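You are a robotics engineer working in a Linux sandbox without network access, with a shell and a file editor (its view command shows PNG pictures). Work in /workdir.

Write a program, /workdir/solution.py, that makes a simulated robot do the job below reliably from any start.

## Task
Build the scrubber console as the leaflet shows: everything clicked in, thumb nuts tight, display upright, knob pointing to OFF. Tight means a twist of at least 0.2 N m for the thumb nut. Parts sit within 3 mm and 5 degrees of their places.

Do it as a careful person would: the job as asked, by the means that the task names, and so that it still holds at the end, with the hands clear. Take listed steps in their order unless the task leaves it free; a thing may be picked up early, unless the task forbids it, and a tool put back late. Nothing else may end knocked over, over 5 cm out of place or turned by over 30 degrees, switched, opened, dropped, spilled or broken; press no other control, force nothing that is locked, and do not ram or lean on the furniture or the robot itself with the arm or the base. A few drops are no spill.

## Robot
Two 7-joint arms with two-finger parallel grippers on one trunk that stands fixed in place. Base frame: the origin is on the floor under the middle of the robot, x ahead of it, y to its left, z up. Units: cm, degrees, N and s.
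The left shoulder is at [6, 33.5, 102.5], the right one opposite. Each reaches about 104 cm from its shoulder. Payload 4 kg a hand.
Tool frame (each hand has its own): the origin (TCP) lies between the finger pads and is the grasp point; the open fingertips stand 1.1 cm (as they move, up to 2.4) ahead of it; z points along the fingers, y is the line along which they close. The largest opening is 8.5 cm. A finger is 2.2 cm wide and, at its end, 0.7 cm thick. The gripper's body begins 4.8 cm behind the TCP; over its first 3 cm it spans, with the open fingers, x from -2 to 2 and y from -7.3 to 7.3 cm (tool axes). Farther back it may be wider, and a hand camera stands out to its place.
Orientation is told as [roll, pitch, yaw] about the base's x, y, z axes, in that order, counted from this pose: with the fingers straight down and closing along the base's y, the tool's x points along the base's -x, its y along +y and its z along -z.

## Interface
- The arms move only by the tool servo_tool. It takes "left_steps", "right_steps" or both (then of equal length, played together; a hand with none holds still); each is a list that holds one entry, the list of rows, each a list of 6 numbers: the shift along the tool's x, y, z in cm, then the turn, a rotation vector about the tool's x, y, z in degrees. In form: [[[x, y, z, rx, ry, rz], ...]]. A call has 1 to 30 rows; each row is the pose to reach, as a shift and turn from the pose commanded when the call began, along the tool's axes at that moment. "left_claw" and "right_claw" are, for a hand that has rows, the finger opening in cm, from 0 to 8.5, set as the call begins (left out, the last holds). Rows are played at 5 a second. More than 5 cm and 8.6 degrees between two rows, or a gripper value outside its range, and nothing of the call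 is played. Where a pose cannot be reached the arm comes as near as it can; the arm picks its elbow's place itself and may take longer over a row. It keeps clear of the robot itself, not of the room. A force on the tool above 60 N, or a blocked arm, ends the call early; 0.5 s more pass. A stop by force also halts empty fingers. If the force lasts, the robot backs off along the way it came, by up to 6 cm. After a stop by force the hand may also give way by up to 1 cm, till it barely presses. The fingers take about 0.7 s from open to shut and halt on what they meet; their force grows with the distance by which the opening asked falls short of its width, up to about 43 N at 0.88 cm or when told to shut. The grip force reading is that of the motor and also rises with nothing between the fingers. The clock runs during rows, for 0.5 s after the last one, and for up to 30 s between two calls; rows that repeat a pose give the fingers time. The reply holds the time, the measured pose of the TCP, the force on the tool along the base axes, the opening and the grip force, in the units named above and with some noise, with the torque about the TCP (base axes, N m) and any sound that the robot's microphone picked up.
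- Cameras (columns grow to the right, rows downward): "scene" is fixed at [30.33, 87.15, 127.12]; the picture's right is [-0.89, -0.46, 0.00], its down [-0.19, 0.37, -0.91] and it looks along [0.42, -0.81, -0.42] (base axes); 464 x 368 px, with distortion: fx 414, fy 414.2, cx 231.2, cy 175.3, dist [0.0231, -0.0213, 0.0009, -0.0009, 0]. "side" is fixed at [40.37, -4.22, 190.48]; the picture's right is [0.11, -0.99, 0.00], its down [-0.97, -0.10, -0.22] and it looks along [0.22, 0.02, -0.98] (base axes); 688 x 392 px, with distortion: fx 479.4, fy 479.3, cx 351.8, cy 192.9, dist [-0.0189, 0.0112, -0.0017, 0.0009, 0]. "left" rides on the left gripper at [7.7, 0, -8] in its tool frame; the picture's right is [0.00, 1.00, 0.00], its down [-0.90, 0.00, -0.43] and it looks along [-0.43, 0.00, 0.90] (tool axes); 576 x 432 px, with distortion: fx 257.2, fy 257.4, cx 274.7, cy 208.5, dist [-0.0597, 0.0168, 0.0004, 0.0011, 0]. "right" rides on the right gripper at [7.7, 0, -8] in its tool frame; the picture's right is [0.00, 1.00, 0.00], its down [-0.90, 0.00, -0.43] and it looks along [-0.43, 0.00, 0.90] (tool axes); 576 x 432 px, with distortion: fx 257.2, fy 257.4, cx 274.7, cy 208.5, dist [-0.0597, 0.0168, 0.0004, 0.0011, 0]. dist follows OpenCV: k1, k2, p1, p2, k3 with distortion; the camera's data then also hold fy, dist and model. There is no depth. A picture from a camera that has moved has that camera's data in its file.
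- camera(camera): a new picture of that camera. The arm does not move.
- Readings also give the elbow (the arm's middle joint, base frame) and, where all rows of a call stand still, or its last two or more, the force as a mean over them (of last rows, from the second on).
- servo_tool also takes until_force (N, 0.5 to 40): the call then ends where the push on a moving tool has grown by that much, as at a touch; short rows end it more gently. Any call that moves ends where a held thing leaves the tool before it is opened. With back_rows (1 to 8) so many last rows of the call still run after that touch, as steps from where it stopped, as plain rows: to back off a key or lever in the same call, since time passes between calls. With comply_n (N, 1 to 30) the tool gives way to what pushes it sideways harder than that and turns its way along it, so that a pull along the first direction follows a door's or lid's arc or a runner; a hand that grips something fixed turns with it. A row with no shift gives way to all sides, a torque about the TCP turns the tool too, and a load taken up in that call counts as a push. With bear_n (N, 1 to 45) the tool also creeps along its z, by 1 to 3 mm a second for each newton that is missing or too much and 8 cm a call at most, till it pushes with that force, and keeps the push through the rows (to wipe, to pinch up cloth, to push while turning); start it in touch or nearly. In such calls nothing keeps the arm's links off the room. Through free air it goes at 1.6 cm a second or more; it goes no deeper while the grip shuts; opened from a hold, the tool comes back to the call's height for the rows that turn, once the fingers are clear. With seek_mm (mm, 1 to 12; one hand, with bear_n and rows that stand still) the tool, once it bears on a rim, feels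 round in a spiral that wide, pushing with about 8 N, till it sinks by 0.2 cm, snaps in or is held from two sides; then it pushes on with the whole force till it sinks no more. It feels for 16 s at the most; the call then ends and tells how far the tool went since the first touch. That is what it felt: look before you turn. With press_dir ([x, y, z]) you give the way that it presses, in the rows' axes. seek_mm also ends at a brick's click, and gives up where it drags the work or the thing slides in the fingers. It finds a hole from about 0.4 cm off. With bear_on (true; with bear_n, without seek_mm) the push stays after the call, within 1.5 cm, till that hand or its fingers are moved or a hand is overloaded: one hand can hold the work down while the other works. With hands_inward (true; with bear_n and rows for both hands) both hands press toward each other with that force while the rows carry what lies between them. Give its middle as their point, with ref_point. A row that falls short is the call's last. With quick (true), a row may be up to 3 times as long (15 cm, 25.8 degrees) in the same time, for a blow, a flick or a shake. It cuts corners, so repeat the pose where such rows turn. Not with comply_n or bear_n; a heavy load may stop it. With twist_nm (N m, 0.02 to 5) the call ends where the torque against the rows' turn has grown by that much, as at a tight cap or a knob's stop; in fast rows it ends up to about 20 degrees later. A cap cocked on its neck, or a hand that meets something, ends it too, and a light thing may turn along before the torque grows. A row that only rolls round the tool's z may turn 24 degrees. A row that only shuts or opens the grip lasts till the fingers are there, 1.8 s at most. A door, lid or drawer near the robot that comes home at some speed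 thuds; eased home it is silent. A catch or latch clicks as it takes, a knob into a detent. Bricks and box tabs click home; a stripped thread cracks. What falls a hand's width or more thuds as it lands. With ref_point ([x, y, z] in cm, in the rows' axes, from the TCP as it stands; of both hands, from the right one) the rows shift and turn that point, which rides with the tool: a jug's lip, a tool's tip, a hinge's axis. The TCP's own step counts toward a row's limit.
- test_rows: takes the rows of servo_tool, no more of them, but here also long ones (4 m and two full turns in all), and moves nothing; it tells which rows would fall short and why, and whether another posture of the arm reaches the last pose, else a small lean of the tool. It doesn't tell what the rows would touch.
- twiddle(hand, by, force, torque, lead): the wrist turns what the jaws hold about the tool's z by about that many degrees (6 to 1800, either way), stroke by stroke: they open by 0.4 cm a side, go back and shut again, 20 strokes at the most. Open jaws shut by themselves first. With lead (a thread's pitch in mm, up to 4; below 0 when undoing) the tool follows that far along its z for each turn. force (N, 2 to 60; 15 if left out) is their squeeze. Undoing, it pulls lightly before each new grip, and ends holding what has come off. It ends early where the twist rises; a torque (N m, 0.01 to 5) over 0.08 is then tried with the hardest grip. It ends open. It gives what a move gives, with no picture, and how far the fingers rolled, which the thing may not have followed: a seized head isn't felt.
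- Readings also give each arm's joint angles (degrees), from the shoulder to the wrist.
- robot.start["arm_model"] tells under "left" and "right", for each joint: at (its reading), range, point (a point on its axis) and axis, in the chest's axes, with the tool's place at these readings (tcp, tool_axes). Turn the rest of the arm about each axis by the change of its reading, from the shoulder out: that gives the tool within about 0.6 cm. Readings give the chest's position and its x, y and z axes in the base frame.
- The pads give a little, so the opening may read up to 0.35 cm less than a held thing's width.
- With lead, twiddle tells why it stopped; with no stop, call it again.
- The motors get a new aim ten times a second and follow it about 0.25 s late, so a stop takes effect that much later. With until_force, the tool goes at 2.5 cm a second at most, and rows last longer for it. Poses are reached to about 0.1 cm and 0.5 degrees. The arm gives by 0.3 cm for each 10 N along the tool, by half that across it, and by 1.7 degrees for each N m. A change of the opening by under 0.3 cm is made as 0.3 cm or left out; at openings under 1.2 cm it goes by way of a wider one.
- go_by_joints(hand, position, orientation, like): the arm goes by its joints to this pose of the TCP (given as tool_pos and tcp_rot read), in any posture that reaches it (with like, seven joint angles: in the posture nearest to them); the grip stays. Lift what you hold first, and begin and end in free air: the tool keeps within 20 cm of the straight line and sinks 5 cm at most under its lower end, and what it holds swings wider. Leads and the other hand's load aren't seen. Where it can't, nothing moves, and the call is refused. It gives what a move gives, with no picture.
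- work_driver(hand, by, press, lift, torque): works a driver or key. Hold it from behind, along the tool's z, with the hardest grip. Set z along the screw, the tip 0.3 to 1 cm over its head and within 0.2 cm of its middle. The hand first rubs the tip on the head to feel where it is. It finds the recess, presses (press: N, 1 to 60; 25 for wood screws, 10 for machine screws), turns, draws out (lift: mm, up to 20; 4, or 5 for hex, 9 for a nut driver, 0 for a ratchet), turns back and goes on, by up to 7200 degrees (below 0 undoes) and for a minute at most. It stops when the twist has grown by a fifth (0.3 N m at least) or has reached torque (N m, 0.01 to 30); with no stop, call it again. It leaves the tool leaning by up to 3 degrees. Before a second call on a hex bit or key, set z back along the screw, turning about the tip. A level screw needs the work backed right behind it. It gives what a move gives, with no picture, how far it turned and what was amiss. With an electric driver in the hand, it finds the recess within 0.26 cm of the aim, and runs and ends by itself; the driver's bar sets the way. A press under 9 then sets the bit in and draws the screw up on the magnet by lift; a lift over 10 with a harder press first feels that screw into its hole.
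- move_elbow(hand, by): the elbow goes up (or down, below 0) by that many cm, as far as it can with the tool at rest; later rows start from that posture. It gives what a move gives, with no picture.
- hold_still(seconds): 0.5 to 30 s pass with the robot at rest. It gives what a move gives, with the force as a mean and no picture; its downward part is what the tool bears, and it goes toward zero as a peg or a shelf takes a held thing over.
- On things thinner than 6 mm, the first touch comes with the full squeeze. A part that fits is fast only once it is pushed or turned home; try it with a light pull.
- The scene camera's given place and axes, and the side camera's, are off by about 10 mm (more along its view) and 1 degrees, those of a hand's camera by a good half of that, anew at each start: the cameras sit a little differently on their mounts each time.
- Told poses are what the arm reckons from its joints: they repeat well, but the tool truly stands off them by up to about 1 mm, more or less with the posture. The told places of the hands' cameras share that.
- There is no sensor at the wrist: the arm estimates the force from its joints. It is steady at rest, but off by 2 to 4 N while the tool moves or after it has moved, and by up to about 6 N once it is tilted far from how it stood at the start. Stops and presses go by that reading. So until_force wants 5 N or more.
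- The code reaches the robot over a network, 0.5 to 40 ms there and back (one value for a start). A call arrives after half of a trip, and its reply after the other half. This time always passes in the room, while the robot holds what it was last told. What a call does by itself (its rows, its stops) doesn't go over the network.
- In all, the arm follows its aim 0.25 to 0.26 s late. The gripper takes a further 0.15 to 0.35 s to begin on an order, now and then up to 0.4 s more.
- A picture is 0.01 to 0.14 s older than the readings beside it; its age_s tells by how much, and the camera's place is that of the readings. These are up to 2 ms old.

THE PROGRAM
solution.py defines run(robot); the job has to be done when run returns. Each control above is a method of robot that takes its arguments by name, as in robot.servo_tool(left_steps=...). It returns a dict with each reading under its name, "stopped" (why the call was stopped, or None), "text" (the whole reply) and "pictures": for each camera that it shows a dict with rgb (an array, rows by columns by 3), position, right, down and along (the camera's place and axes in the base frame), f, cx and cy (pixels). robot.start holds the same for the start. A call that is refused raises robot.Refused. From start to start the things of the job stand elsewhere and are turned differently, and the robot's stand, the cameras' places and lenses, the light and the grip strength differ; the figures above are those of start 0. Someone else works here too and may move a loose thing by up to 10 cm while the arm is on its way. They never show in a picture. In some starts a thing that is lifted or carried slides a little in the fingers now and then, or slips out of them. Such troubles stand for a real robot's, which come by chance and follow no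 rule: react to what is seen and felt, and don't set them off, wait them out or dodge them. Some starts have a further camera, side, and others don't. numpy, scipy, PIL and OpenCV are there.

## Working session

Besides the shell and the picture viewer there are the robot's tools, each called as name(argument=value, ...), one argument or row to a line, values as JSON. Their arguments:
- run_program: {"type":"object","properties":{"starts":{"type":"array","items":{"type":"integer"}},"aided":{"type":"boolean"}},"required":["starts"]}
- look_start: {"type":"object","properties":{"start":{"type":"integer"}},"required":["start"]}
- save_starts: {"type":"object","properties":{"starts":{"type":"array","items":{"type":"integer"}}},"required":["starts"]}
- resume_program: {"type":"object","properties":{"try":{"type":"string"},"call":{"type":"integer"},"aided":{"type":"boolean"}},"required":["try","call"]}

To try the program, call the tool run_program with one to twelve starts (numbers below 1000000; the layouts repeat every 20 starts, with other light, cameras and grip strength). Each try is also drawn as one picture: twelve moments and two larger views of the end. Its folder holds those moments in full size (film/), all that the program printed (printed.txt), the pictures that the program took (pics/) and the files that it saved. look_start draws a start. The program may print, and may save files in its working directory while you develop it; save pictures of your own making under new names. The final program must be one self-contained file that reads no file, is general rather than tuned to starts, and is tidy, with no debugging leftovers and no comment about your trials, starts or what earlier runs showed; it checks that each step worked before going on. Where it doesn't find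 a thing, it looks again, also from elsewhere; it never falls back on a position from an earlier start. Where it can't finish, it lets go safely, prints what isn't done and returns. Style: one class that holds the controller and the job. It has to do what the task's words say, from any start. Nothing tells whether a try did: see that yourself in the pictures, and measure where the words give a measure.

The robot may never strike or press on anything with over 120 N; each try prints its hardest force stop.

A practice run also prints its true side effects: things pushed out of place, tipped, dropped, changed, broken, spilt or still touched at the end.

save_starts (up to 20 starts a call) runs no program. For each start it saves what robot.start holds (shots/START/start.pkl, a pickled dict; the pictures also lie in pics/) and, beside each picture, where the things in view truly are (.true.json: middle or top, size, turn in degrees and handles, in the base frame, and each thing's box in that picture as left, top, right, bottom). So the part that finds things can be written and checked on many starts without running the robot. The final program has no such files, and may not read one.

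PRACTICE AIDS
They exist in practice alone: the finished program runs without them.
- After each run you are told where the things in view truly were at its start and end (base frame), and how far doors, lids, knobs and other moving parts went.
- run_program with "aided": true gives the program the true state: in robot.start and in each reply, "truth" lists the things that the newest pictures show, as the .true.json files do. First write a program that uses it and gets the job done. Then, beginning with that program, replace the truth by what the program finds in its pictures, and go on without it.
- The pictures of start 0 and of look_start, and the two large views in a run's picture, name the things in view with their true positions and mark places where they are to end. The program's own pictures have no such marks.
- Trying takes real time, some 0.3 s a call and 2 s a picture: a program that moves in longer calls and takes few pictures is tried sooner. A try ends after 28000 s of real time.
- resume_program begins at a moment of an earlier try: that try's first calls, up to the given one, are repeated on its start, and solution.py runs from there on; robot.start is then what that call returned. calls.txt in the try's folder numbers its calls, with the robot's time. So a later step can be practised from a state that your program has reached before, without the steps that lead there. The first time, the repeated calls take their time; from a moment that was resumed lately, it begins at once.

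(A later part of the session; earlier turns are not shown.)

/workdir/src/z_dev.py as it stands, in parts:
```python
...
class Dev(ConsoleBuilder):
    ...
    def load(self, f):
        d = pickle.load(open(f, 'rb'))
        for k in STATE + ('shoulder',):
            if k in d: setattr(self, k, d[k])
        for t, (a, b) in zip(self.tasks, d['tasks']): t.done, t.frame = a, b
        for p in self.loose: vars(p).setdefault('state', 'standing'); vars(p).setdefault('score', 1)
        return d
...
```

View /workdir/runs/045_start66/film.png

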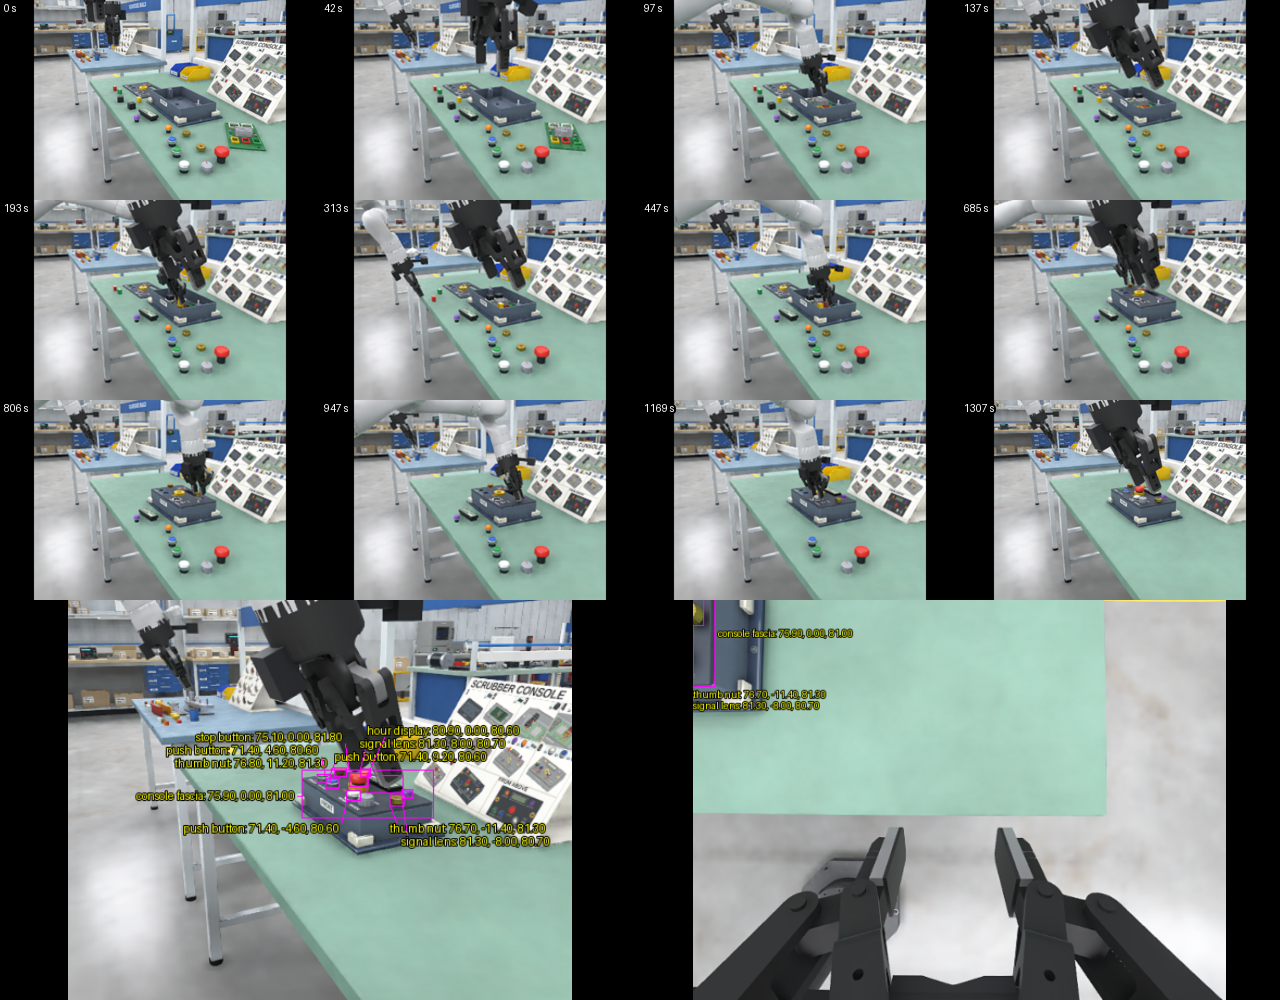

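```bash
cd /workdir && cat > t_end.py <<'EOF'
import sys, glob, json, numpy as np, cv2
run=sys.argv[1]; starts=sys.argv[2:]
def ortho(png, z=81.9, x0=66,x1=86,y0=-15,y1=15,s=14):
    j=json.load(open(png[:-3]+'json')); im=cv2.imread(png)
    xs=np.arange(x1,x0,-1/s); ys=np.arange(y1,y0,-1/s)
    P=np.stack(np.meshgrid(xs,ys,indexing='ij')+[np.full((len(xs),len(ys)),z)],-1) if False else np.dstack([*np.meshgrid(xs,ys,indexing='ij'),np.full((len(xs),len(ys)),z)])
    d=P-np.array(j['position']); R=np.array([j['right'],j['down'],j['along']]); c=d@R.T
    u,v=c[...,0]/c[...,2],c[...,1]/c[...,2]; k=j.get('dist',[0]*5); r=u*u+v*v; f=1+k[0]*r+k[1]*r*r
    return cv2.remap(im,(j['f']*u*f+j['cx']).astype('f4'),(j.get('fy',j['f'])*v*f+j['cy']).astype('f4'),cv2.INTER_CUBIC), j
tiles=[]
for s in starts:
    ps=sorted(glob.glob(f'runs/{run}_start{s}/pics/*.png'))
    best=None
    for p in ps[::-1][:12]:
        j=json.load(open(p[:-3]+'json'))
        if abs(j['position'][0]-69.5)<1.2 and abs(j['position'][1]+9.2)<1 and j['position'][2]>93: best=p;break
    t,_=ortho(best or ps[-1], z=82.0)
    cv2.putText(t,f'{s} {(best or ps[-1]).split("/")[-1]}',(4,14),0,0.45,(0,255,255),1)
    tiles.append(t)
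while len(tiles)%3: tiles.append(tiles[0]*0)
cv2.imwrite('v/end.png',np.vstack([np.hstack(tiles[i:i+3]) for i in range(0,len(tiles),3)]))
EOF
python t_end.py 045 60 61 62 63 64 65 66 67 68 69 70 71
```

```text
(no output)
```

View /workdir/v/end.png

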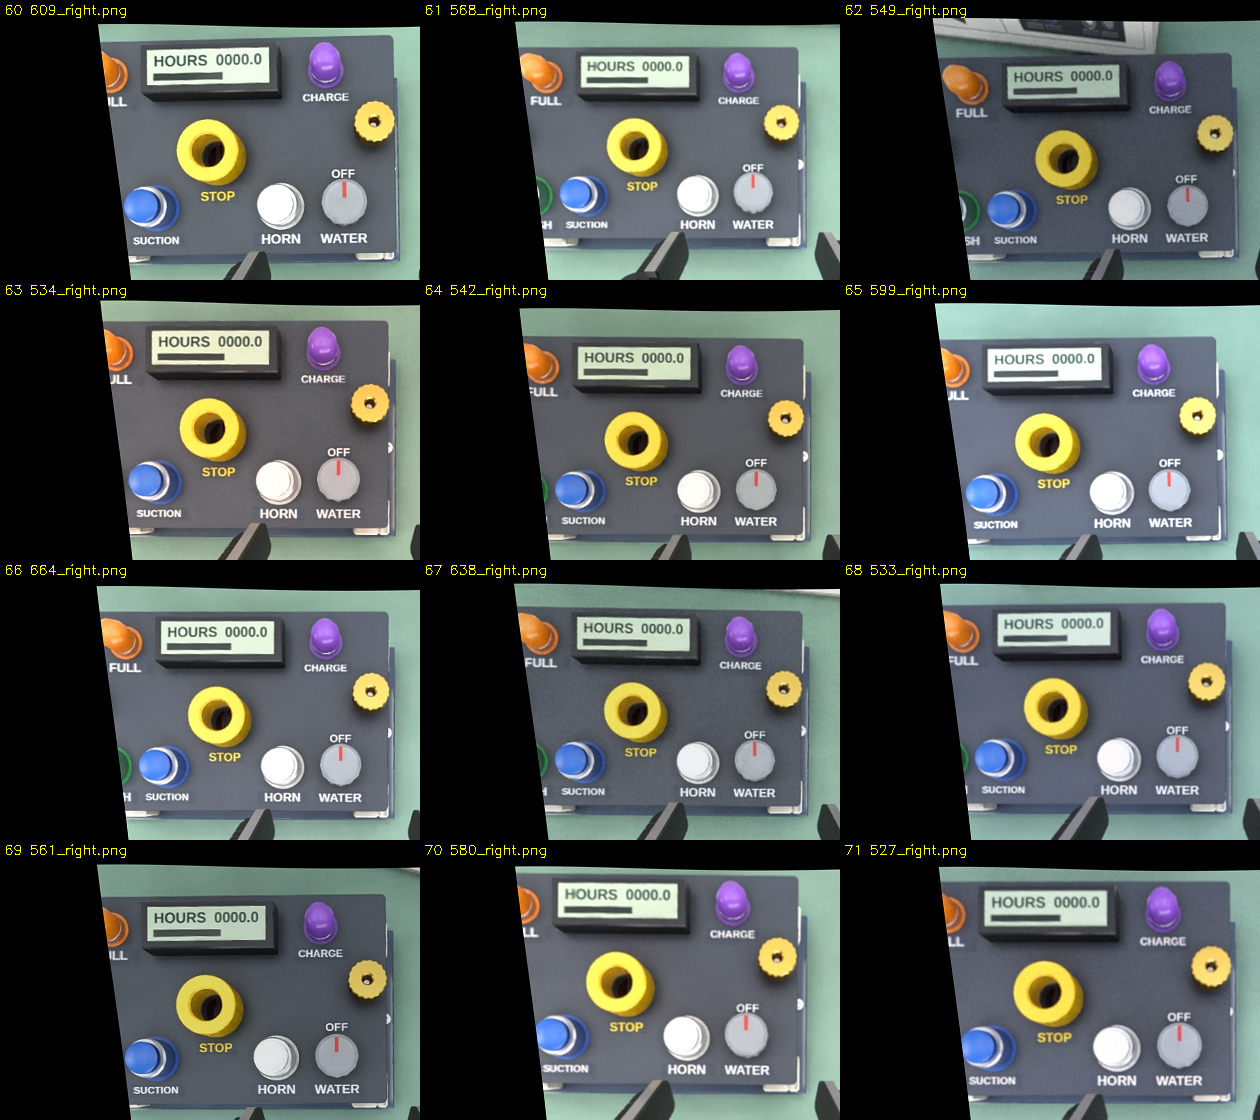

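```bash
cd /workdir && head -c 1500 runs/045_start64/calls.txt; echo; grep -n -i -E "twist" runs/045_start64/calls.txt | cut -c1-260 | head -12; cat > t_in.py <<'EOF'
import sys, glob, json, numpy as np, cv2
src=open('t_end.py').read().split('tiles=[]')[0]; exec(src)
tiles=[]
for s in starts:
    ps=sorted(glob.glob(f'runs/{run}_start{s}/pics/*.png'))
    cands=[]
    for p in ps:
        j=json.load(open(p[:-3]+'json'))
        if np.linalg.norm(np.array(j['position'])-(75,0,99))<0.8:
            t,_=ortho(p,z=78.5)
            g=t[60:220,100:320].astype(int); green=((g[...,1]>g[...,0]+15)&(g[...,1]>g[...,2]+25)).mean()
            if green>0.15: cands.append((p,t))
    p,t=cands[-1]
    cv2.putText(t,f'{s} {p.split("/")[-1]}',(4,14),0,0.45,(0,255,255),1)
    tiles.append(t)
while len(tiles)%3: tiles.append(tiles[0]*0)
cv2.imwrite('v/in.png',np.vstack([np.hstack(tiles[i:i+3]) for i in range(0,len(tiles),3)]))
EOF
python t_in.py 045 60 61 62 63 64 65 66 67 68 69 70 71
```

```text
1 4.8 s servo_tool
2 6.1 s servo_tool
3 10.8 s servo_tool
4 12.1 s servo_tool
5 15.6 s servo_tool
6 15.6 s camera
7 19.8 s servo_tool
8 19.8 s camera
9 23.8 s servo_tool
10 23.8 s camera
11 27.2 s servo_tool
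12 27.2 s camera
13 30.6 s servo_tool
14 30.6 s camera
15 34.3 s servo_tool
16 34.4 s camera
17 37.8 s servo_tool
18 37.8 s camera
19 41.3 s servo_tool
20 44.8 s servo_tool
21 44.8 s camera
22 49.1 s servo_tool
23 49.1 s camera
24 53.5 s servo_tool
25 53.5 s camera
26 57.2 s servo_tool
27 57.2 s camera
28 60.5 s servo_tool
29 60.5 s camera
30 64.6 s servo_tool
31 64.6 s camera
32 68.5 s servo_tool
33 68.5 s camera
34 72.0 s servo_tool
35 72.0 s camera
36 74.5 s servo_tool
37 76.6 s servo_tool
38 78.5 s servo_tool
39 78.5 s camera
40 84.3 s servo_tool
41 84.3 s camera
42 85.8 s servo_tool
43 85.8 s camera
44 87.0 s servo_tool
45 90.6 s servo_tool
46 91.9 s servo_tool
47 93.0 s servo_tool
48 94.1 s servo_tool
49 95.2 s servo_tool
50 96.3 s servo_tool
51 98.1 s servo_tool
52 100.0 s servo_tool
53 100.0 s camera
54 104.0 s servo_tool
55 107.1 s servo_tool
56 107.1 s camera
57 110.0 s servo_tool
58 112.1 s servo_tool
59 113.2 s servo_tool
60 113.2 s camera
61 118.3 s servo_tool
62 118.3 s camera
63 119.7 s servo_tool
64 119.7 s camera
65 120.8 s servo_tool
66 123.1 s servo_tool
67 124.5 s servo_tool
68 125.8 s servo_tool
69 127.1 s servo_tool
70 128.4 s servo_tool
71 129.7 s servo_tool
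72 131.2 s servo_tool
73 132.8 s servo_tool
74 134.5 s servo_tool
75 137.5 s servo_tool
76 1
```

View /workdir/v/in.png

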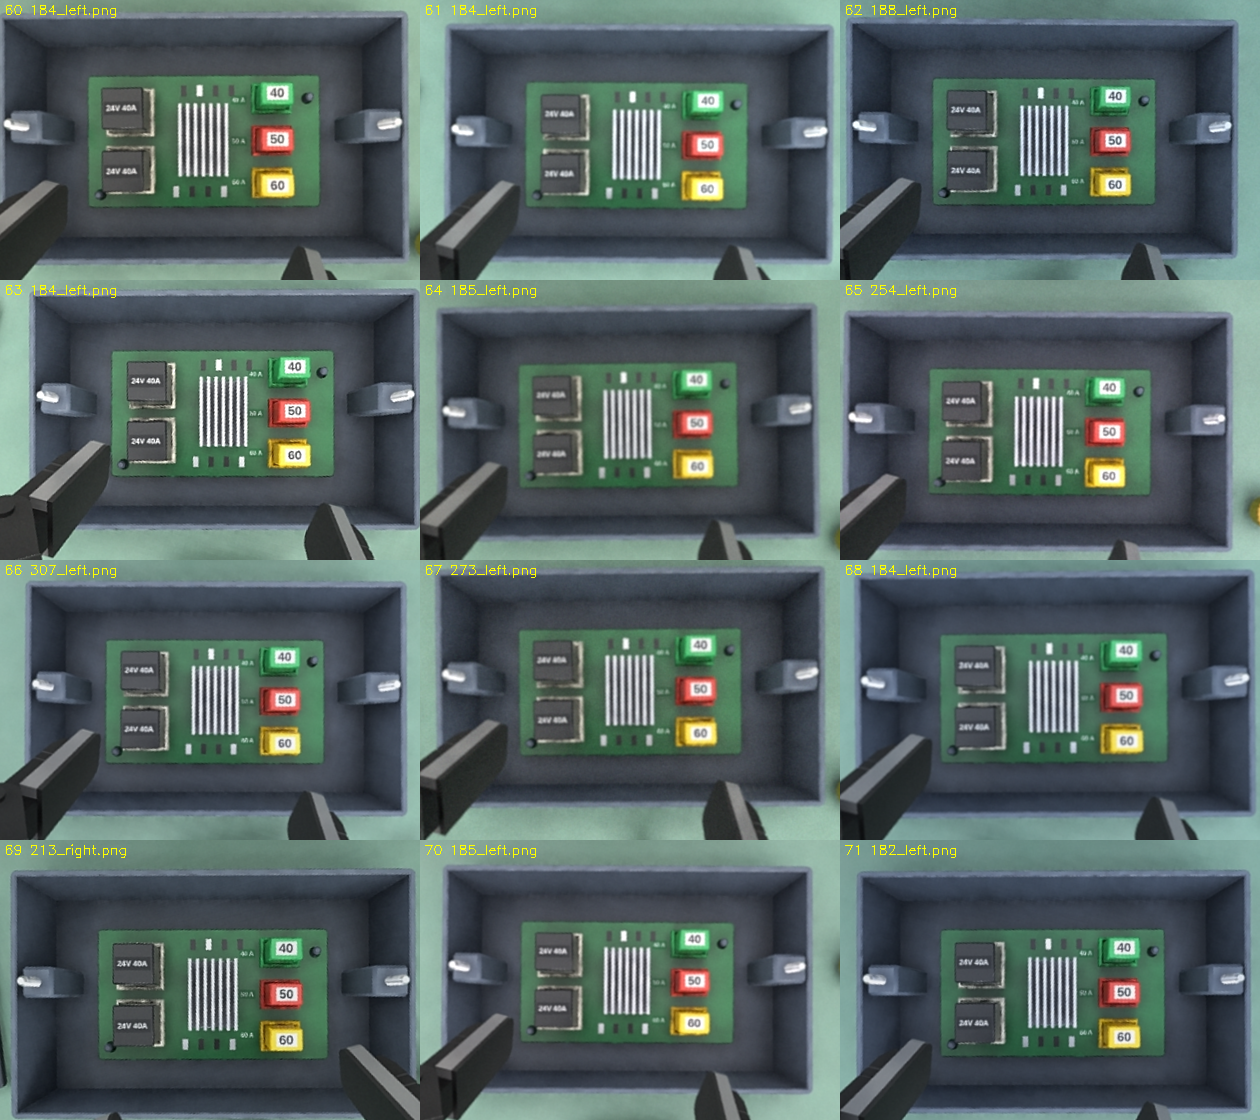

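run_program(
  starts=[72,73,74,75,76,77,78,79,80,55,56,58],
  aided=false,
)

```text
start 72: the program ran to its end; ended at 1040 s after 492 calls; force stops 0; side effects: none; picture: runs/046_start72/film.png
truly, at the start (base frame, cm): relay board middle [89.2, -32.7, 75.2], turned -83.0 degrees; console fascia middle [79.4, 35.2, 75.0], turned -107.0 degrees; plug-in relay middle [56.5, 12.1, 75.3], turned -92.0 degrees; plug-in relay middle [59.3, 18.8, 75.3], turned -105.0 degrees; cartridge fuse middle [57.8, 31.9, 75.2], turned -63.0 degrees; cartridge fuse middle [63.4, 36.3, 75.2], turned -76.0 degrees; cartridge fuse middle [65.6, 25.3, 75.2], turned -90.0 degrees; thumb nut middle [76.6, -19.9, 74.7], turned -87.0 degrees; thumb nut middle [75.3, -28.6, 74.7], turned -118.0 degrees; push button middle [58.0, -31.1, 75.2], turned -66.0 degrees; push button middle [67.5, -22.3, 75.2], turned -100.0 degrees; push button middle [68.8, -28.7, 75.2], turned -72.0 degrees; signal lens middle [56.1, -18.0, 75.3], turned -108.0 degrees; signal lens middle [62.1, -10.5, 75.3], turned -109.0 degrees; stop button middle [70.0, -41.6, 76.0], turned -80.0 degrees; hour display middle [59.6, 0.2, 75.0], turned -53.0 degrees
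truly, at the end (base frame, cm): relay board middle [75.9, 0.0, 77.1], turned -90.0 degrees; console fascia middle [75.9, 0.0, 81.0], turned -90.0 degrees; plug-in relay middle [78.0, 5.4, 77.7], turned -91.0 degrees; plug-in relay middle [73.8, 5.4, 77.7], turned -90.0 degrees; cartridge fuse middle [79.0, -5.0, 77.6], turned -90.0 degrees; cartridge fuse middle [75.9, -5.0, 77.6], turned -90.0 degrees; cartridge fuse middle [72.8, -5.0, 77.6], turned -90.0 degrees; thumb nut middle [76.8, -11.3, 81.3], turned -105.0 degrees; thumb nut middle [76.8, 11.3, 81.3], turned -115.0 degrees; push button middle [71.4, 9.2, 80.6], turned -15.0 degrees; push button middle [71.4, 4.6, 80.6], turned -80.0 degrees; push button middle [71.4, -4.6, 80.6], turned -53.0 degrees; signal lens middle [81.3, 8.0, 80.7], turned -76.0 degrees; signal lens middle [81.3, -8.0, 80.7], turned -108.0 degrees; stop button middle [75.1, 0.0, 81.8], turned -40.0 degrees; hour display middle [80.9, 0.0, 80.6], turned -90.0 degrees
The console is built.

start 73: the program ran to its end; ended at 1437 s after 671 calls; force stops 0; side effects: none; picture: runs/046_start73/film.png
truly, at the start (base frame, cm): relay board middle [82.1, -32.5, 75.2], turned -125.0 degrees; console fascia middle [83.9, 31.1, 75.0], turned -102.0 degrees; plug-in relay middle [66.2, 22.5, 75.3], turned -100.0 degrees; plug-in relay middle [56.4, 8.9, 75.3], turned -120.0 degrees; cartridge fuse middle [53.5, 25.5, 75.2], turned -74.0 degrees; cartridge fuse middle [58.0, 37.1, 75.2], turned -101.0 degrees; cartridge fuse middle [59.0, 19.0, 75.2], turned -132.0 degrees; thumb nut middle [68.9, -23.2, 74.7], turned -92.0 degrees; thumb nut middle [68.4, -27.7, 74.7], turned -99.0 degrees; push button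 middle [54.5, -19.4, 75.2], turned -115.0 degrees; push button middle [62.3, -22.9, 75.2], turned -106.0 degrees; push button middle [56.8, -32.3, 75.2], turned -106.0 degrees; signal lens middle [53.7, -10.7, 75.3], turned -63.0 degrees; signal lens middle [71.1, -18.3, 75.3], turned -98.0 degrees; stop button middle [68.2, -37.4, 76.0], turned -54.0 degrees; hour display middle [61.1, -0.9, 75.0], turned -95.0 degrees
truly, at the end (base frame, cm): relay board middle [76.0, -0.1, 77.1], turned -90.0 degrees; console fascia middle [76.0, -0.1, 81.0], turned -90.0 degrees; plug-in relay middle [73.9, 5.3, 77.7], turned -90.0 degrees; plug-in relay middle [78.1, 5.3, 77.7], turned -90.0 degrees; cartridge fuse middle [79.1, -5.1, 77.6], turned 90.0 degrees; cartridge fuse middle [76.0, -5.1, 77.6], turned -90.0 degrees; cartridge fuse middle [72.9, -5.1, 77.6], turned -90.0 degrees; thumb nut middle [76.8, 11.2, 81.3], turned -139.0 degrees; thumb nut middle [76.7, -11.4, 81.3], turned -122.0 degrees; push button middle [71.5, 9.1, 80.6], turned -95.0 degrees; push button middle [71.5, 4.5, 80.6], turned -86.0 degrees; push button middle [71.5, -4.7, 80.6], turned -86.0 degrees; signal lens middle [81.4, 7.9, 80.7], turned -43.0 degrees; signal lens middle [81.4, -8.1, 80.7], turned -124.0 degrees; stop button middle [75.2, -0.1, 81.8], turned -26.0 degrees; hour display middle [81.0, -0.1, 80.6], turned -90.0 degrees
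The green fuse: it has slipped out of the fingers.
The green fuse: the fingers did not get hold of it.
The fascia: it has slipped out of the fingers.
The display: it has slipped out of the fingers.
The console is built.

start 74: the program ran to its end; ended at 1056 s after 506 calls; force stops 0; side effects: none; picture: runs/046_start74/film.png
truly, at the start (base frame, cm): relay board middle [83.2, -27.2, 75.2], turned -71.0 degrees; console fascia middle [87.2, 33.1, 75.0], turned -105.0 degrees; plug-in relay middle [56.3, 12.6, 75.3], turned -58.0 degrees; plug-in relay middle [61.8, 11.0, 75.3], turned -74.0 degrees; cartridge fuse middle [69.8, 28.6, 75.2], turned -68.0 degrees; cartridge fuse middle [59.4, 37.4, 75.2], turned -63.0 degrees; cartridge fuse middle [55.7, 25.9, 75.2], turned -86.0 degrees; thumb nut middle [69.0, -26.0, 74.7], turned -79.0 degrees; thumb nut middle [66.8, -21.1, 74.7], turned -97.0 degrees; push button middle [54.2, -31.6, 75.2], turned -95.0 degrees; push button middle [56.7, -23.6, 75.2], turned -106.0 degrees; push button middle [69.3, -44.7, 75.2], turned -107.0 degrees; signal lens middle [71.2, -18.4, 75.3], turned -103.0 degrees; signal lens middle [57.3, -9.2, 75.3], turned -69.0 degrees; stop button middle [66.8, -33.2, 76.0], turned -111.0 degrees; hour display middle [57.2, 2.7, 75.0], turned -106.0 degrees
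truly, at the end (base frame, cm): relay board middle [75.9, -0.1, 77.1], turned -90.0 degrees; console fascia middle [75.9, 0.0, 81.0], turned -90.0 degrees; plug-in relay middle [78.0, 5.3, 77.7], turned -90.0 degrees; plug-in relay middle [73.8, 5.3, 77.7], turned -90.0 degrees; cartridge fuse middle [79.0, -5.1, 77.6], turned -90.0 degrees; cartridge fuse middle [75.9, -5.1, 77.6], turned -90.0 degrees; cartridge fuse middle [72.8, -5.1, 77.6], turned -90.0 degrees; thumb nut middle [76.8, 11.2, 81.3], turned -74.0 degrees; thumb nut middle [76.7, -11.4, 81.3], turned -123.0 degrees; push button middle [71.4, 9.2, 80.6], turned -55.0 degrees; push button middle [71.4, 4.6, 80.6], turned -87.0 degrees; push button middle [71.4, -4.6, 80.6], turned -77.0 degrees; signal lens middle [81.3, 8.0, 80.7], turned -83.0 degrees; signal lens middle [81.3, -8.0, 80.7], turned -79.0 degrees; stop button middle [75.1, 0.0, 81.8], turned -80.0 degrees; hour display middle [80.9, 0.0, 80.6], turned -90.0 degrees
The console is built.

start 75: the program ran to its end; ended at 1161 s after 552 calls; force stops 0; side effects: none; picture: runs/046_start75/film.png
truly, at the start (base frame, cm): relay board middle [91.3, -30.8, 75.2], turned -68.0 degrees; console fascia middle [83.1, 33.2, 75.0], turned -93.0 degrees; plug-in relay middle [70.6, 22.5, 75.3], turned -77.0 degrees; plug-in relay middle [55.6, 18.1, 75.3], turned -117.0 degrees; cartridge fuse middle [70.1, 35.6, 75.2], turned -90.0 degrees; cartridge fuse middle [71.0, 43.3, 75.2], turned -57.0 degrees; cartridge fuse middle [61.2, 17.5, 75.2], turned -124.0 degrees; thumb nut middle [75.0, -20.5, 74.7], turned -115.0 degrees; thumb nut middle [76.9, -34.4, 74.7], turned -94.0 degrees; push button middle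 [66.1, -23.6, 75.2], turned -91.0 degrees; push button middle [72.2, -28.3, 75.2], turned -129.0 degrees; push button middle [56.2, -33.7, 75.2], turned -86.0 degrees; signal lens middle [67.1, -19.0, 75.3], turned -81.0 degrees; signal lens middle [60.4, -16.3, 75.3], turned -100.0 degrees; stop button middle [66.4, -35.7, 76.0], turned -119.0 degrees; hour display middle [58.6, -1.3, 75.0], turned -90.0 degrees
truly, at the end (base frame, cm): relay board middle [75.9, 0.0, 77.1], turned -90.0 degrees; console fascia middle [75.9, 0.0, 81.0], turned -90.0 degrees; plug-in relay middle [73.8, 5.4, 77.7], turned -89.0 degrees; plug-in relay middle [78.0, 5.4, 77.7], turned -90.0 degrees; cartridge fuse middle [79.0, -5.0, 77.6], turned -91.0 degrees; cartridge fuse middle [75.9, -5.0, 77.6], turned 90.0 degrees; cartridge fuse middle [72.8, -5.0, 77.6], turned -90.0 degrees; thumb nut middle [76.8, -11.3, 81.3], turned -139.0 degrees; thumb nut middle [76.8, 11.3, 81.3], turned -94.0 degrees; push button middle [71.4, 9.2, 80.6], turned -61.0 degrees; push button middle [71.4, 4.6, 80.6], turned -99.0 degrees; push button middle [71.4, -4.6, 80.6], turned -66.0 degrees; signal lens middle [81.3, 8.0, 80.7], turned -81.0 degrees; signal lens middle [81.3, -8.0, 80.7], turned -101.0 degrees; stop button middle [75.1, 0.0, 81.8], turned -90.0 degrees; hour display middle [80.9, 0.0, 80.6], turned -90.0 degrees
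The red fuse: it has slipped out of the fingers.
The console is built.

start 76: the program ran to its end; ended at 1197 s after 551 calls; force stops 0; side effects: none; picture: runs/046_start76/film.png
truly, at the start (base frame, cm): relay board middle [80.3, -30.0, 75.2], turned -85.0 degrees; console fascia middle [77.5, 34.8, 75.0], turned -80.0 degrees; plug-in relay middle [60.1, 8.6, 75.3], turned -89.0 degrees; plug-in relay middle [61.9, 17.6, 75.3], turned -110.0 degrees; cartridge fuse middle [64.1, 29.1, 75.2], turned -78.0 degrees; cartridge fuse middle [58.6, 34.7, 75.2], turned -109.0 degrees; cartridge fuse middle [54.0, 23.3, 75.2], turned -81.0 degrees; thumb nut middle [69.3, -23.1, 74.7], turned -108.0 degrees; thumb nut middle [70.5, -30.3, 74.7], turned -78.0 degrees; push button middle [57.9, -31.7, 75.2], turned -69.0 degrees; push button middle [59.9, -22.7, 75.2], turned -102.0 degrees; push button middle [70.3, -37.2, 75.2], turned -82.0 degrees; signal lens middle [62.8, -15.9, 75.3], turned -118.0 degrees; signal lens middle [57.2, -16.0, 75.3], turned -92.0 degrees; stop button middle [81.4, -43.7, 76.0], turned -98.0 degrees; hour display middle [55.7, -1.0, 75.0], turned -69.0 degrees
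truly, at the end (base frame, cm): relay board middle [75.9, -0.1, 77.1], turned -90.0 degrees; console fascia middle [75.9, 0.0, 81.0], turned -90.0 degrees; plug-in relay middle [73.8, 5.3, 77.7], turned -90.0 degrees; plug-in relay middle [78.0, 5.3, 77.7], turned -90.0 degrees; cartridge fuse middle [79.0, -5.1, 77.6], turned -91.0 degrees; thumb nut middle [76.7, -11.4, 81.3], turned -130.0 degrees; thumb nut middle [76.8, 11.2, 81.3], turned -76.0 degrees; push button middle [71.4, 9.2, 80.6], turned 174.0 degrees; push button middle [71.4, 4.6, 80.6], turned -82.0 degrees; push button middle [71.4, -4.6, 80.6], turned -61.0 degrees; signal lens middle [81.3, 8.0, 80.7], turned -98.0 degrees; signal lens middle [81.3, -8.0, 80.7], turned -99.0 degrees; stop button middle [75.1, 0.0, 81.8], turned -57.0 degrees; hour display middle [80.9, 0.0, 80.6], turned -90.0 degrees; water knob middle [71.4, -9.2, 81.7], turned -90.0 degrees
The green button: it has slipped out of the fingers.
The console is built.

start 77: the program ran to its end; ended at 1134 s after 551 calls; force stops 0; side effects: none; picture: runs/046_start77/film.png
truly, at the start (base frame, cm): relay board middle [79.2, -27.5, 75.2], turned -83.0 degrees; console fascia middle [78.0, 36.2, 75.0], turned -72.0 degrees; plug-in relay middle [55.9, 8.7, 75.3], turned -67.0 degrees; plug-in relay middle [62.0, 14.8, 75.3], turned -99.0 degrees; cartridge fuse middle [59.6, 32.8, 75.2], turned -58.0 degrees; cartridge fuse middle [55.2, 36.1, 75.2], turned -76.0 degrees; cartridge fuse middle [56.5, 26.7, 75.2], turned -83.0 degrees; thumb nut middle [64.4, -18.8, 74.7], turned -123.0 degrees; thumb nut middle [68.6, -26.7, 74.7], turned -118.0 degrees; push button middle [54.1, -24.1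, 75.2], turned -91.0 degrees; push button middle [61.3, -28.6, 75.2], turned -89.0 degrees; push button middle [65.7, -39.7, 75.2], turned -54.0 degrees; signal lens middle [53.8, -7.9, 75.3], turned -75.0 degrees; signal lens middle [61.2, -3.0, 75.3], turned -85.0 degrees; stop button middle [81.0, -41.6, 76.0], turned -77.0 degrees; hour display middle [56.6, -0.2, 75.0], turned -93.0 degrees
truly, at the end (base frame, cm): relay board middle [75.9, 0.0, 77.1], turned -90.0 degrees; console fascia middle [76.0, 0.0, 81.0], turned -90.0 degrees; plug-in relay middle [78.0, 5.4, 77.7], turned -90.0 degrees; plug-in relay middle [73.8, 5.4, 77.7], turned -90.0 degrees; thumb nut middle [76.7, -11.3, 81.3], turned -151.0 degrees; thumb nut middle [76.8, 11.3, 81.3], turned -135.0 degrees; push button middle [71.5, 9.2, 80.6], turned -61.0 degrees; push button middle [71.5, 4.6, 80.6], turned -59.0 degrees; push button middle [71.5, -4.6, 80.6], turned -18.0 degrees; signal lens middle [81.4, 8.0, 80.7], turned -45.0 degrees; signal lens middle [81.4, -8.0, 80.7], turned -96.0 degrees; stop button middle [75.2, 0.0, 81.8], turned -36.0 degrees; hour display middle [81.0, 0.0, 80.6], turned -90.0 degrees; water knob middle [71.5, -9.2, 81.7], turned -90.0 degrees
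The relay: it does not go into its seat.
The console is built.

start 78: the program ran to its end; ended at 1057 s after 501 calls; force stops 0; side effects: none; picture: runs/046_start78/film.png
truly, at the start (base frame, cm): relay board middle [86.9, -32.2, 75.2], turned -74.0 degrees; console fascia middle [77.7, 33.6, 75.0], turned -92.0 degrees; plug-in relay middle [56.5, 10.4, 75.3], turned -102.0 degrees; plug-in relay middle [62.4, 10.4, 75.3], turned -113.0 degrees; cartridge fuse middle [59.0, 19.2, 75.2], turned -95.0 degrees; cartridge fuse middle [61.9, 41.3, 75.2], turned -85.0 degrees; cartridge fuse middle [54.2, 19.9, 75.2], turned -118.0 degrees; thumb nut middle [74.1, -27.0, 74.7], turned -109.0 degrees; thumb nut middle [66.5, -32.7, 74.7], turned -121.0 degrees; push button middle [53.4, -27.0, 75.2], turned -82.0 degrees; push button middle [61.0, -29.5, 75.2], turned -83.0 degrees; push button middle [73.0, -34.4, 75.2], turned -101.0 degrees; signal lens middle [54.3, -7.7, 75.3], turned -107.0 degrees; signal lens middle [61.0, -9.5, 75.3], turned -121.0 degrees; stop button middle [71.4, -43.4, 76.0], turned -58.0 degrees; hour display middle [56.4, 1.4, 75.0], turned -66.0 degrees
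truly, at the end (base frame, cm): relay board middle [75.9, 0.0, 77.1], turned -90.0 degrees; console fascia middle [75.9, 0.0, 81.0], turned -90.0 degrees; plug-in relay middle [78.0, 5.4, 77.7], turned -90.0 degrees; plug-in relay middle [73.8, 5.4, 77.7], turned -89.0 degrees; cartridge fuse middle [79.0, -5.0, 77.6], turned -90.0 degrees; cartridge fuse middle [75.9, -5.0, 77.6], turned -90.0 degrees; cartridge fuse middle [72.8, -5.0, 77.6], turned -90.0 degrees; thumb nut middle [76.8, -11.4, 81.3], turned -132.0 degrees; thumb nut middle [76.8, 11.2, 81.3], turned -122.0 degrees; push button middle [71.4, 9.2, 80.6], turned -52.0 degrees; push button middle [71.4, 4.6, 80.6], turned -53.0 degrees; push button middle [71.4, -4.6, 80.6], turned -81.0 degrees; signal lens middle [81.3, 8.0, 80.7], turned -88.0 degrees; signal lens middle [81.3, -8.0, 80.7], turned -122.0 degrees; stop button middle [75.1, 0.0, 81.8], turned -18.0 degrees; hour display middle [80.9, 0.0, 80.6], turned -90.0 degrees
The console is built.

start 79: the program ran to its end; ended at 1093 s after 509 calls; force stops 0; side effects: none; picture: runs/046_start79/film.png
truly, at the start (base frame, cm): relay board middle [81.9, -34.6, 75.2], turned -119.0 degrees; console fascia middle [79.4, 36.4, 75.0], turned -92.0 degrees; plug-in relay middle [58.0, 11.1, 75.3], turned -44.0 degrees; plug-in relay middle [64.4, 26.7, 75.3], turned -102.0 degrees; cartridge fuse middle [64.0, 32.4, 75.2], turned -86.0 degrees; cartridge fuse middle [62.9, 37.6, 75.2], turned -85.0 degrees; cartridge fuse middle [57.0, 21.3, 75.2], turned -128.0 degrees; thumb nut middle [71.2, -19.3, 74.7], turned -118.0 degrees; thumb nut middle [66.0, -28.9, 74.7], turned -100.0 degrees; push button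 middle [53.9, -19.7, 75.2], turned -93.0 degrees; push button middle [55.5, -14.8, 75.2], turned -100.0 degrees; push button middle [58.4, -29.0, 75.2], turned -107.0 degrees; signal lens middle [62.5, -16.2, 75.3], turned -112.0 degrees; signal lens middle [63.1, -11.7, 75.3], turned -78.0 degrees; stop button middle [65.4, -37.2, 76.0], turned -93.0 degrees; hour display middle [56.1, 0.0, 75.0], turned -71.0 degrees
truly, at the end (base frame, cm): relay board middle [75.9, -0.1, 77.1], turned -90.0 degrees; console fascia middle [76.0, -0.1, 81.0], turned -90.0 degrees; plug-in relay middle [73.8, 5.3, 77.7], turned -90.0 degrees; cartridge fuse middle [79.0, -5.1, 77.6], turned -90.0 degrees; cartridge fuse middle [75.9, -5.1, 77.6], turned -90.0 degrees; thumb nut middle [76.8, -11.4, 81.3], turned -140.0 degrees; thumb nut middle [76.8, 11.2, 81.3], turned -101.0 degrees; push button middle [71.4, 9.1, 80.6], turned -62.0 degrees; push button middle [71.5, 4.5, 80.6], turned -90.0 degrees; push button middle [71.5, -4.7, 80.6], turned -87.0 degrees; signal lens middle [81.3, 7.9, 80.7], turned -93.0 degrees; signal lens middle [81.4, -8.1, 80.7], turned -88.0 degrees; stop button middle [75.2, -0.1, 81.8], turned -63.0 degrees; hour display middle [81.0, -0.1, 80.6], turned -90.0 degrees; water knob middle [71.5, -9.3, 81.7], turned -90.0 degrees
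The console is built.

start 80: the program ran to its end; ended at 1081 s after 499 calls; force stops 0; side effects: none; picture: runs/046_start80/film.png
truly, at the start (base frame, cm): relay board middle [84.4, -31.6, 75.2], turned -108.0 degrees; console fascia middle [77.4, 34.1, 75.0], turned -108.0 degrees; plug-in relay middle [58.2, 11.8, 75.3], turned -110.0 degrees; plug-in relay middle [62.4, 19.4, 75.3], turned -74.0 degrees; cartridge fuse middle [61.6, 34.6, 75.2], turned -82.0 degrees; cartridge fuse middle [56.6, 32.0, 75.2], turned -100.0 degrees; cartridge fuse middle [56.9, 23.7, 75.2], turned -105.0 degrees; thumb nut middle [67.5, -18.5, 74.7], turned -119.0 degrees; thumb nut middle [54.8, -24.8, 74.7], turned -101.0 degrees; push button middle [60.7, -29.9, 75.2], turned -128.0 degrees; push button middle [61.4, -23.1, 75.2], turned -99.0 degrees; push button middle [71.8, -38.3, 75.2], turned -51.0 degrees; signal lens middle [62.5, -16.1, 75.3], turned -98.0 degrees; signal lens middle [53.9, -7.2, 75.3], turned -64.0 degrees; stop button middle [70.8, -29.5, 76.0], turned -82.0 degrees; hour display middle [57.0, 1.8, 75.0], turned -76.0 degrees
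truly, at the end (base frame, cm): relay board middle [76.0, 0.0, 77.1], turned -90.0 degrees; console fascia middle [76.0, 0.0, 81.0], turned -90.0 degrees; plug-in relay middle [73.9, 5.4, 77.7], turned -90.0 degrees; plug-in relay middle [78.1, 5.4, 77.7], turned -90.0 degrees; cartridge fuse middle [79.1, -5.0, 77.6], turned -89.0 degrees; cartridge fuse middle [76.0, -5.0, 77.6], turned -90.0 degrees; cartridge fuse middle [72.9, -5.0, 77.6], turned -90.0 degrees; thumb nut middle [76.8, 11.3, 81.3], turned 170.0 degrees; thumb nut middle [76.7, -11.3, 81.3], turned -124.0 degrees; push button middle [71.5, 9.2, 80.6], turned -77.0 degrees; push button middle [71.5, 4.6, 80.6], turned -79.0 degrees; push button middle [71.5, -4.6, 80.6], turned -31.0 degrees; signal lens middle [81.4, 8.0, 80.7], turned -78.0 degrees; signal lens middle [81.4, -8.0, 80.7], turned -74.0 degrees; stop button middle [75.2, 0.0, 81.8], turned -52.0 degrees; hour display middle [81.0, 0.0, 80.6], turned -90.0 degrees
The console is built.

start 55: the program ran to its end; ended at 1110 s after 523 calls; force stops 0; side effects: none; picture: runs/046_start55/film.png
truly, at the start (base frame, cm): relay board middle [91.3, -30.8, 75.2], turned -68.0 degrees; console fascia middle [83.1, 33.2, 75.0], turned -93.0 degrees; plug-in relay middle [70.6, 22.5, 75.3], turned -77.0 degrees; plug-in relay middle [55.6, 18.0, 75.3], turned -117.0 degrees; cartridge fuse middle [70.2, 35.6, 75.2], turned -90.0 degrees; cartridge fuse middle [71.1, 43.3, 75.2], turned -57.0 degrees; cartridge fuse middle [61.2, 17.5, 75.2], turned -124.0 degrees; thumb nut middle [75.0, -20.5, 74.7], turned -115.0 degrees; thumb nut middle [76.9, -34.4, 74.7], turned -94.0 degrees; push button middle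 [66.1, -23.6, 75.2], turned -91.0 degrees; push button middle [72.2, -28.3, 75.2], turned -129.0 degrees; push button middle [56.2, -33.8, 75.2], turned -86.0 degrees; signal lens middle [67.1, -19.0, 75.3], turned -81.0 degrees; signal lens middle [60.4, -16.3, 75.3], turned -100.0 degrees; stop button middle [66.3, -35.8, 76.0], turned -120.0 degrees; hour display middle [58.6, -1.3, 75.0], turned -90.0 degrees
truly, at the end (base frame, cm): relay board middle [75.9, 0.0, 77.1], turned -90.0 degrees; console fascia middle [76.0, 0.1, 81.0], turned -90.0 degrees; plug-in relay middle [73.8, 5.4, 77.7], turned -90.0 degrees; plug-in relay middle [78.0, 5.4, 77.7], turned -90.0 degrees; cartridge fuse middle [79.0, -5.0, 77.6], turned -90.0 degrees; cartridge fuse middle [75.9, -5.0, 77.6], turned -90.0 degrees; cartridge fuse middle [72.8, -5.0, 77.6], turned -90.0 degrees; thumb nut middle [76.7, -11.3, 81.3], turned -149.0 degrees; thumb nut middle [76.8, 11.3, 81.3], turned -94.0 degrees; push button middle [71.5, 9.3, 80.6], turned -60.0 degrees; push button middle [71.5, 4.7, 80.6], turned -99.0 degrees; push button middle [71.5, -4.5, 80.6], turned -66.0 degrees; signal lens middle [81.4, 8.1, 80.7], turned -81.0 degrees; signal lens middle [81.4, -7.9, 80.7], turned -101.0 degrees; stop button middle [75.2, 0.1, 81.8], turned -90.0 degrees; hour display middle [81.0, 0.1, 80.6], turned -90.0 degrees
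The yellow fuse: the fingers did not get hold of it.
The console is built.

start 56: the program ran to its end; ended at 1069 s after 501 calls; force stops 0; side effects: none; picture: runs/046_start56/film.png
truly, at the start (base frame, cm): relay board middle [80.3, -30.0, 75.2], turned -85.0 degrees; console fascia middle [77.5, 34.8, 75.0], turned -80.0 degrees; plug-in relay middle [60.1, 8.6, 75.3], turned -89.0 degrees; plug-in relay middle [61.9, 17.6, 75.3], turned -110.0 degrees; cartridge fuse middle [64.1, 29.1, 75.2], turned -78.0 degrees; cartridge fuse middle [58.6, 34.7, 75.2], turned -109.0 degrees; cartridge fuse middle [54.0, 23.3, 75.2], turned -81.0 degrees; thumb nut middle [69.3, -23.1, 74.7], turned -108.0 degrees; thumb nut middle [70.5, -30.3, 74.7], turned -78.0 degrees; push button middle [57.9, -31.7, 75.2], turned -69.0 degrees; push button middle [59.9, -22.7, 75.2], turned -102.0 degrees; push button middle [70.3, -37.2, 75.2], turned -82.0 degrees; signal lens middle [62.8, -15.9, 75.3], turned -118.0 degrees; signal lens middle [57.2, -16.0, 75.3], turned -92.0 degrees; stop button middle [81.4, -43.7, 76.0], turned -98.0 degrees; hour display middle [55.7, -1.0, 75.0], turned -69.0 degrees
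truly, at the end (base frame, cm): relay board middle [75.9, 0.0, 77.1], turned -90.0 degrees; console fascia middle [75.9, 0.1, 81.0], turned -90.0 degrees; plug-in relay middle [73.8, 5.4, 77.7], turned -90.0 degrees; plug-in relay middle [78.0, 5.4, 77.7], turned -90.0 degrees; cartridge fuse middle [79.0, -5.0, 77.6], turned -90.0 degrees; cartridge fuse middle [75.9, -5.0, 77.6], turned -90.0 degrees; cartridge fuse middle [72.8, -5.0, 77.6], turned -90.0 degrees; thumb nut middle [76.8, -11.3, 81.3], turned -132.0 degrees; thumb nut middle [76.8, 11.3, 81.3], turned -78.0 degrees; push button middle [71.4, 9.3, 80.6], turned -19.0 degrees; push button middle [71.4, 4.7, 80.6], turned -82.0 degrees; push button middle [71.4, -4.5, 80.6], turned -61.0 degrees; signal lens middle [81.3, 8.1, 80.7], turned -98.0 degrees; signal lens middle [81.3, -7.9, 80.7], turned -93.0 degrees; stop button middle [75.1, 0.1, 81.8], turned -58.0 degrees; hour display middle [80.9, 0.1, 80.6], turned -90.0 degrees
The console is built.

start 58: the program ran to its end; ended at 1059 s after 499 calls; force stops 0; side effects: none; picture: runs/046_start58/film.png
truly, at the start (base frame, cm): relay board middle [86.9, -32.2, 75.2], turned -74.0 degrees; console fascia middle [77.7, 33.6, 75.0], turned -92.0 degrees; plug-in relay middle [56.5, 10.4, 75.3], turned -102.0 degrees; plug-in relay middle [62.4, 10.4, 75.3], turned -113.0 degrees; cartridge fuse middle [59.0, 19.2, 75.2], turned -95.0 degrees; cartridge fuse middle [61.9, 41.3, 75.2], turned -85.0 degrees; cartridge fuse middle [54.2, 19.9, 75.2], turned -118.0 degrees; thumb nut middle [74.1, -27.0, 74.7], turned -109.0 degrees; thumb nut middle [66.5, -32.7, 74.7], turned -121.0 degrees; push button middle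 [53.4, -27.0, 75.2], turned -82.0 degrees; push button middle [61.0, -29.5, 75.2], turned -83.0 degrees; push button middle [73.0, -34.4, 75.2], turned -101.0 degrees; signal lens middle [54.3, -7.7, 75.3], turned -107.0 degrees; signal lens middle [61.0, -9.5, 75.3], turned -121.0 degrees; stop button middle [71.4, -43.4, 76.0], turned -58.0 degrees; hour display middle [56.4, 1.4, 75.0], turned -66.0 degrees
truly, at the end (base frame, cm): relay board middle [75.9, 0.0, 77.1], turned -90.0 degrees; console fascia middle [75.9, 0.0, 81.0], turned -90.0 degrees; plug-in relay middle [78.0, 5.4, 77.7], turned -90.0 degrees; plug-in relay middle [73.8, 5.4, 77.7], turned -90.0 degrees; cartridge fuse middle [79.0, -5.0, 77.6], turned -90.0 degrees; cartridge fuse middle [75.9, -5.0, 77.6], turned -90.0 degrees; cartridge fuse middle [72.8, -5.0, 77.6], turned -90.0 degrees; thumb nut middle [76.8, -11.3, 81.3], turned -132.0 degrees; thumb nut middle [76.8, 11.3, 81.3], turned -124.0 degrees; push button middle [71.4, 9.3, 80.6], turned -52.0 degrees; push button middle [71.4, 4.7, 80.6], turned -52.0 degrees; push button middle [71.4, -4.5, 80.6], turned -80.0 degrees; signal lens middle [81.3, 8.0, 80.7], turned -88.0 degrees; signal lens middle [81.3, -8.0, 80.7], turned -121.0 degrees; stop button middle [75.1, 0.1, 81.8], turned -18.0 degrees; hour display middle [80.9, 0.0, 80.6], turned -90.0 degrees
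The console is built.
```

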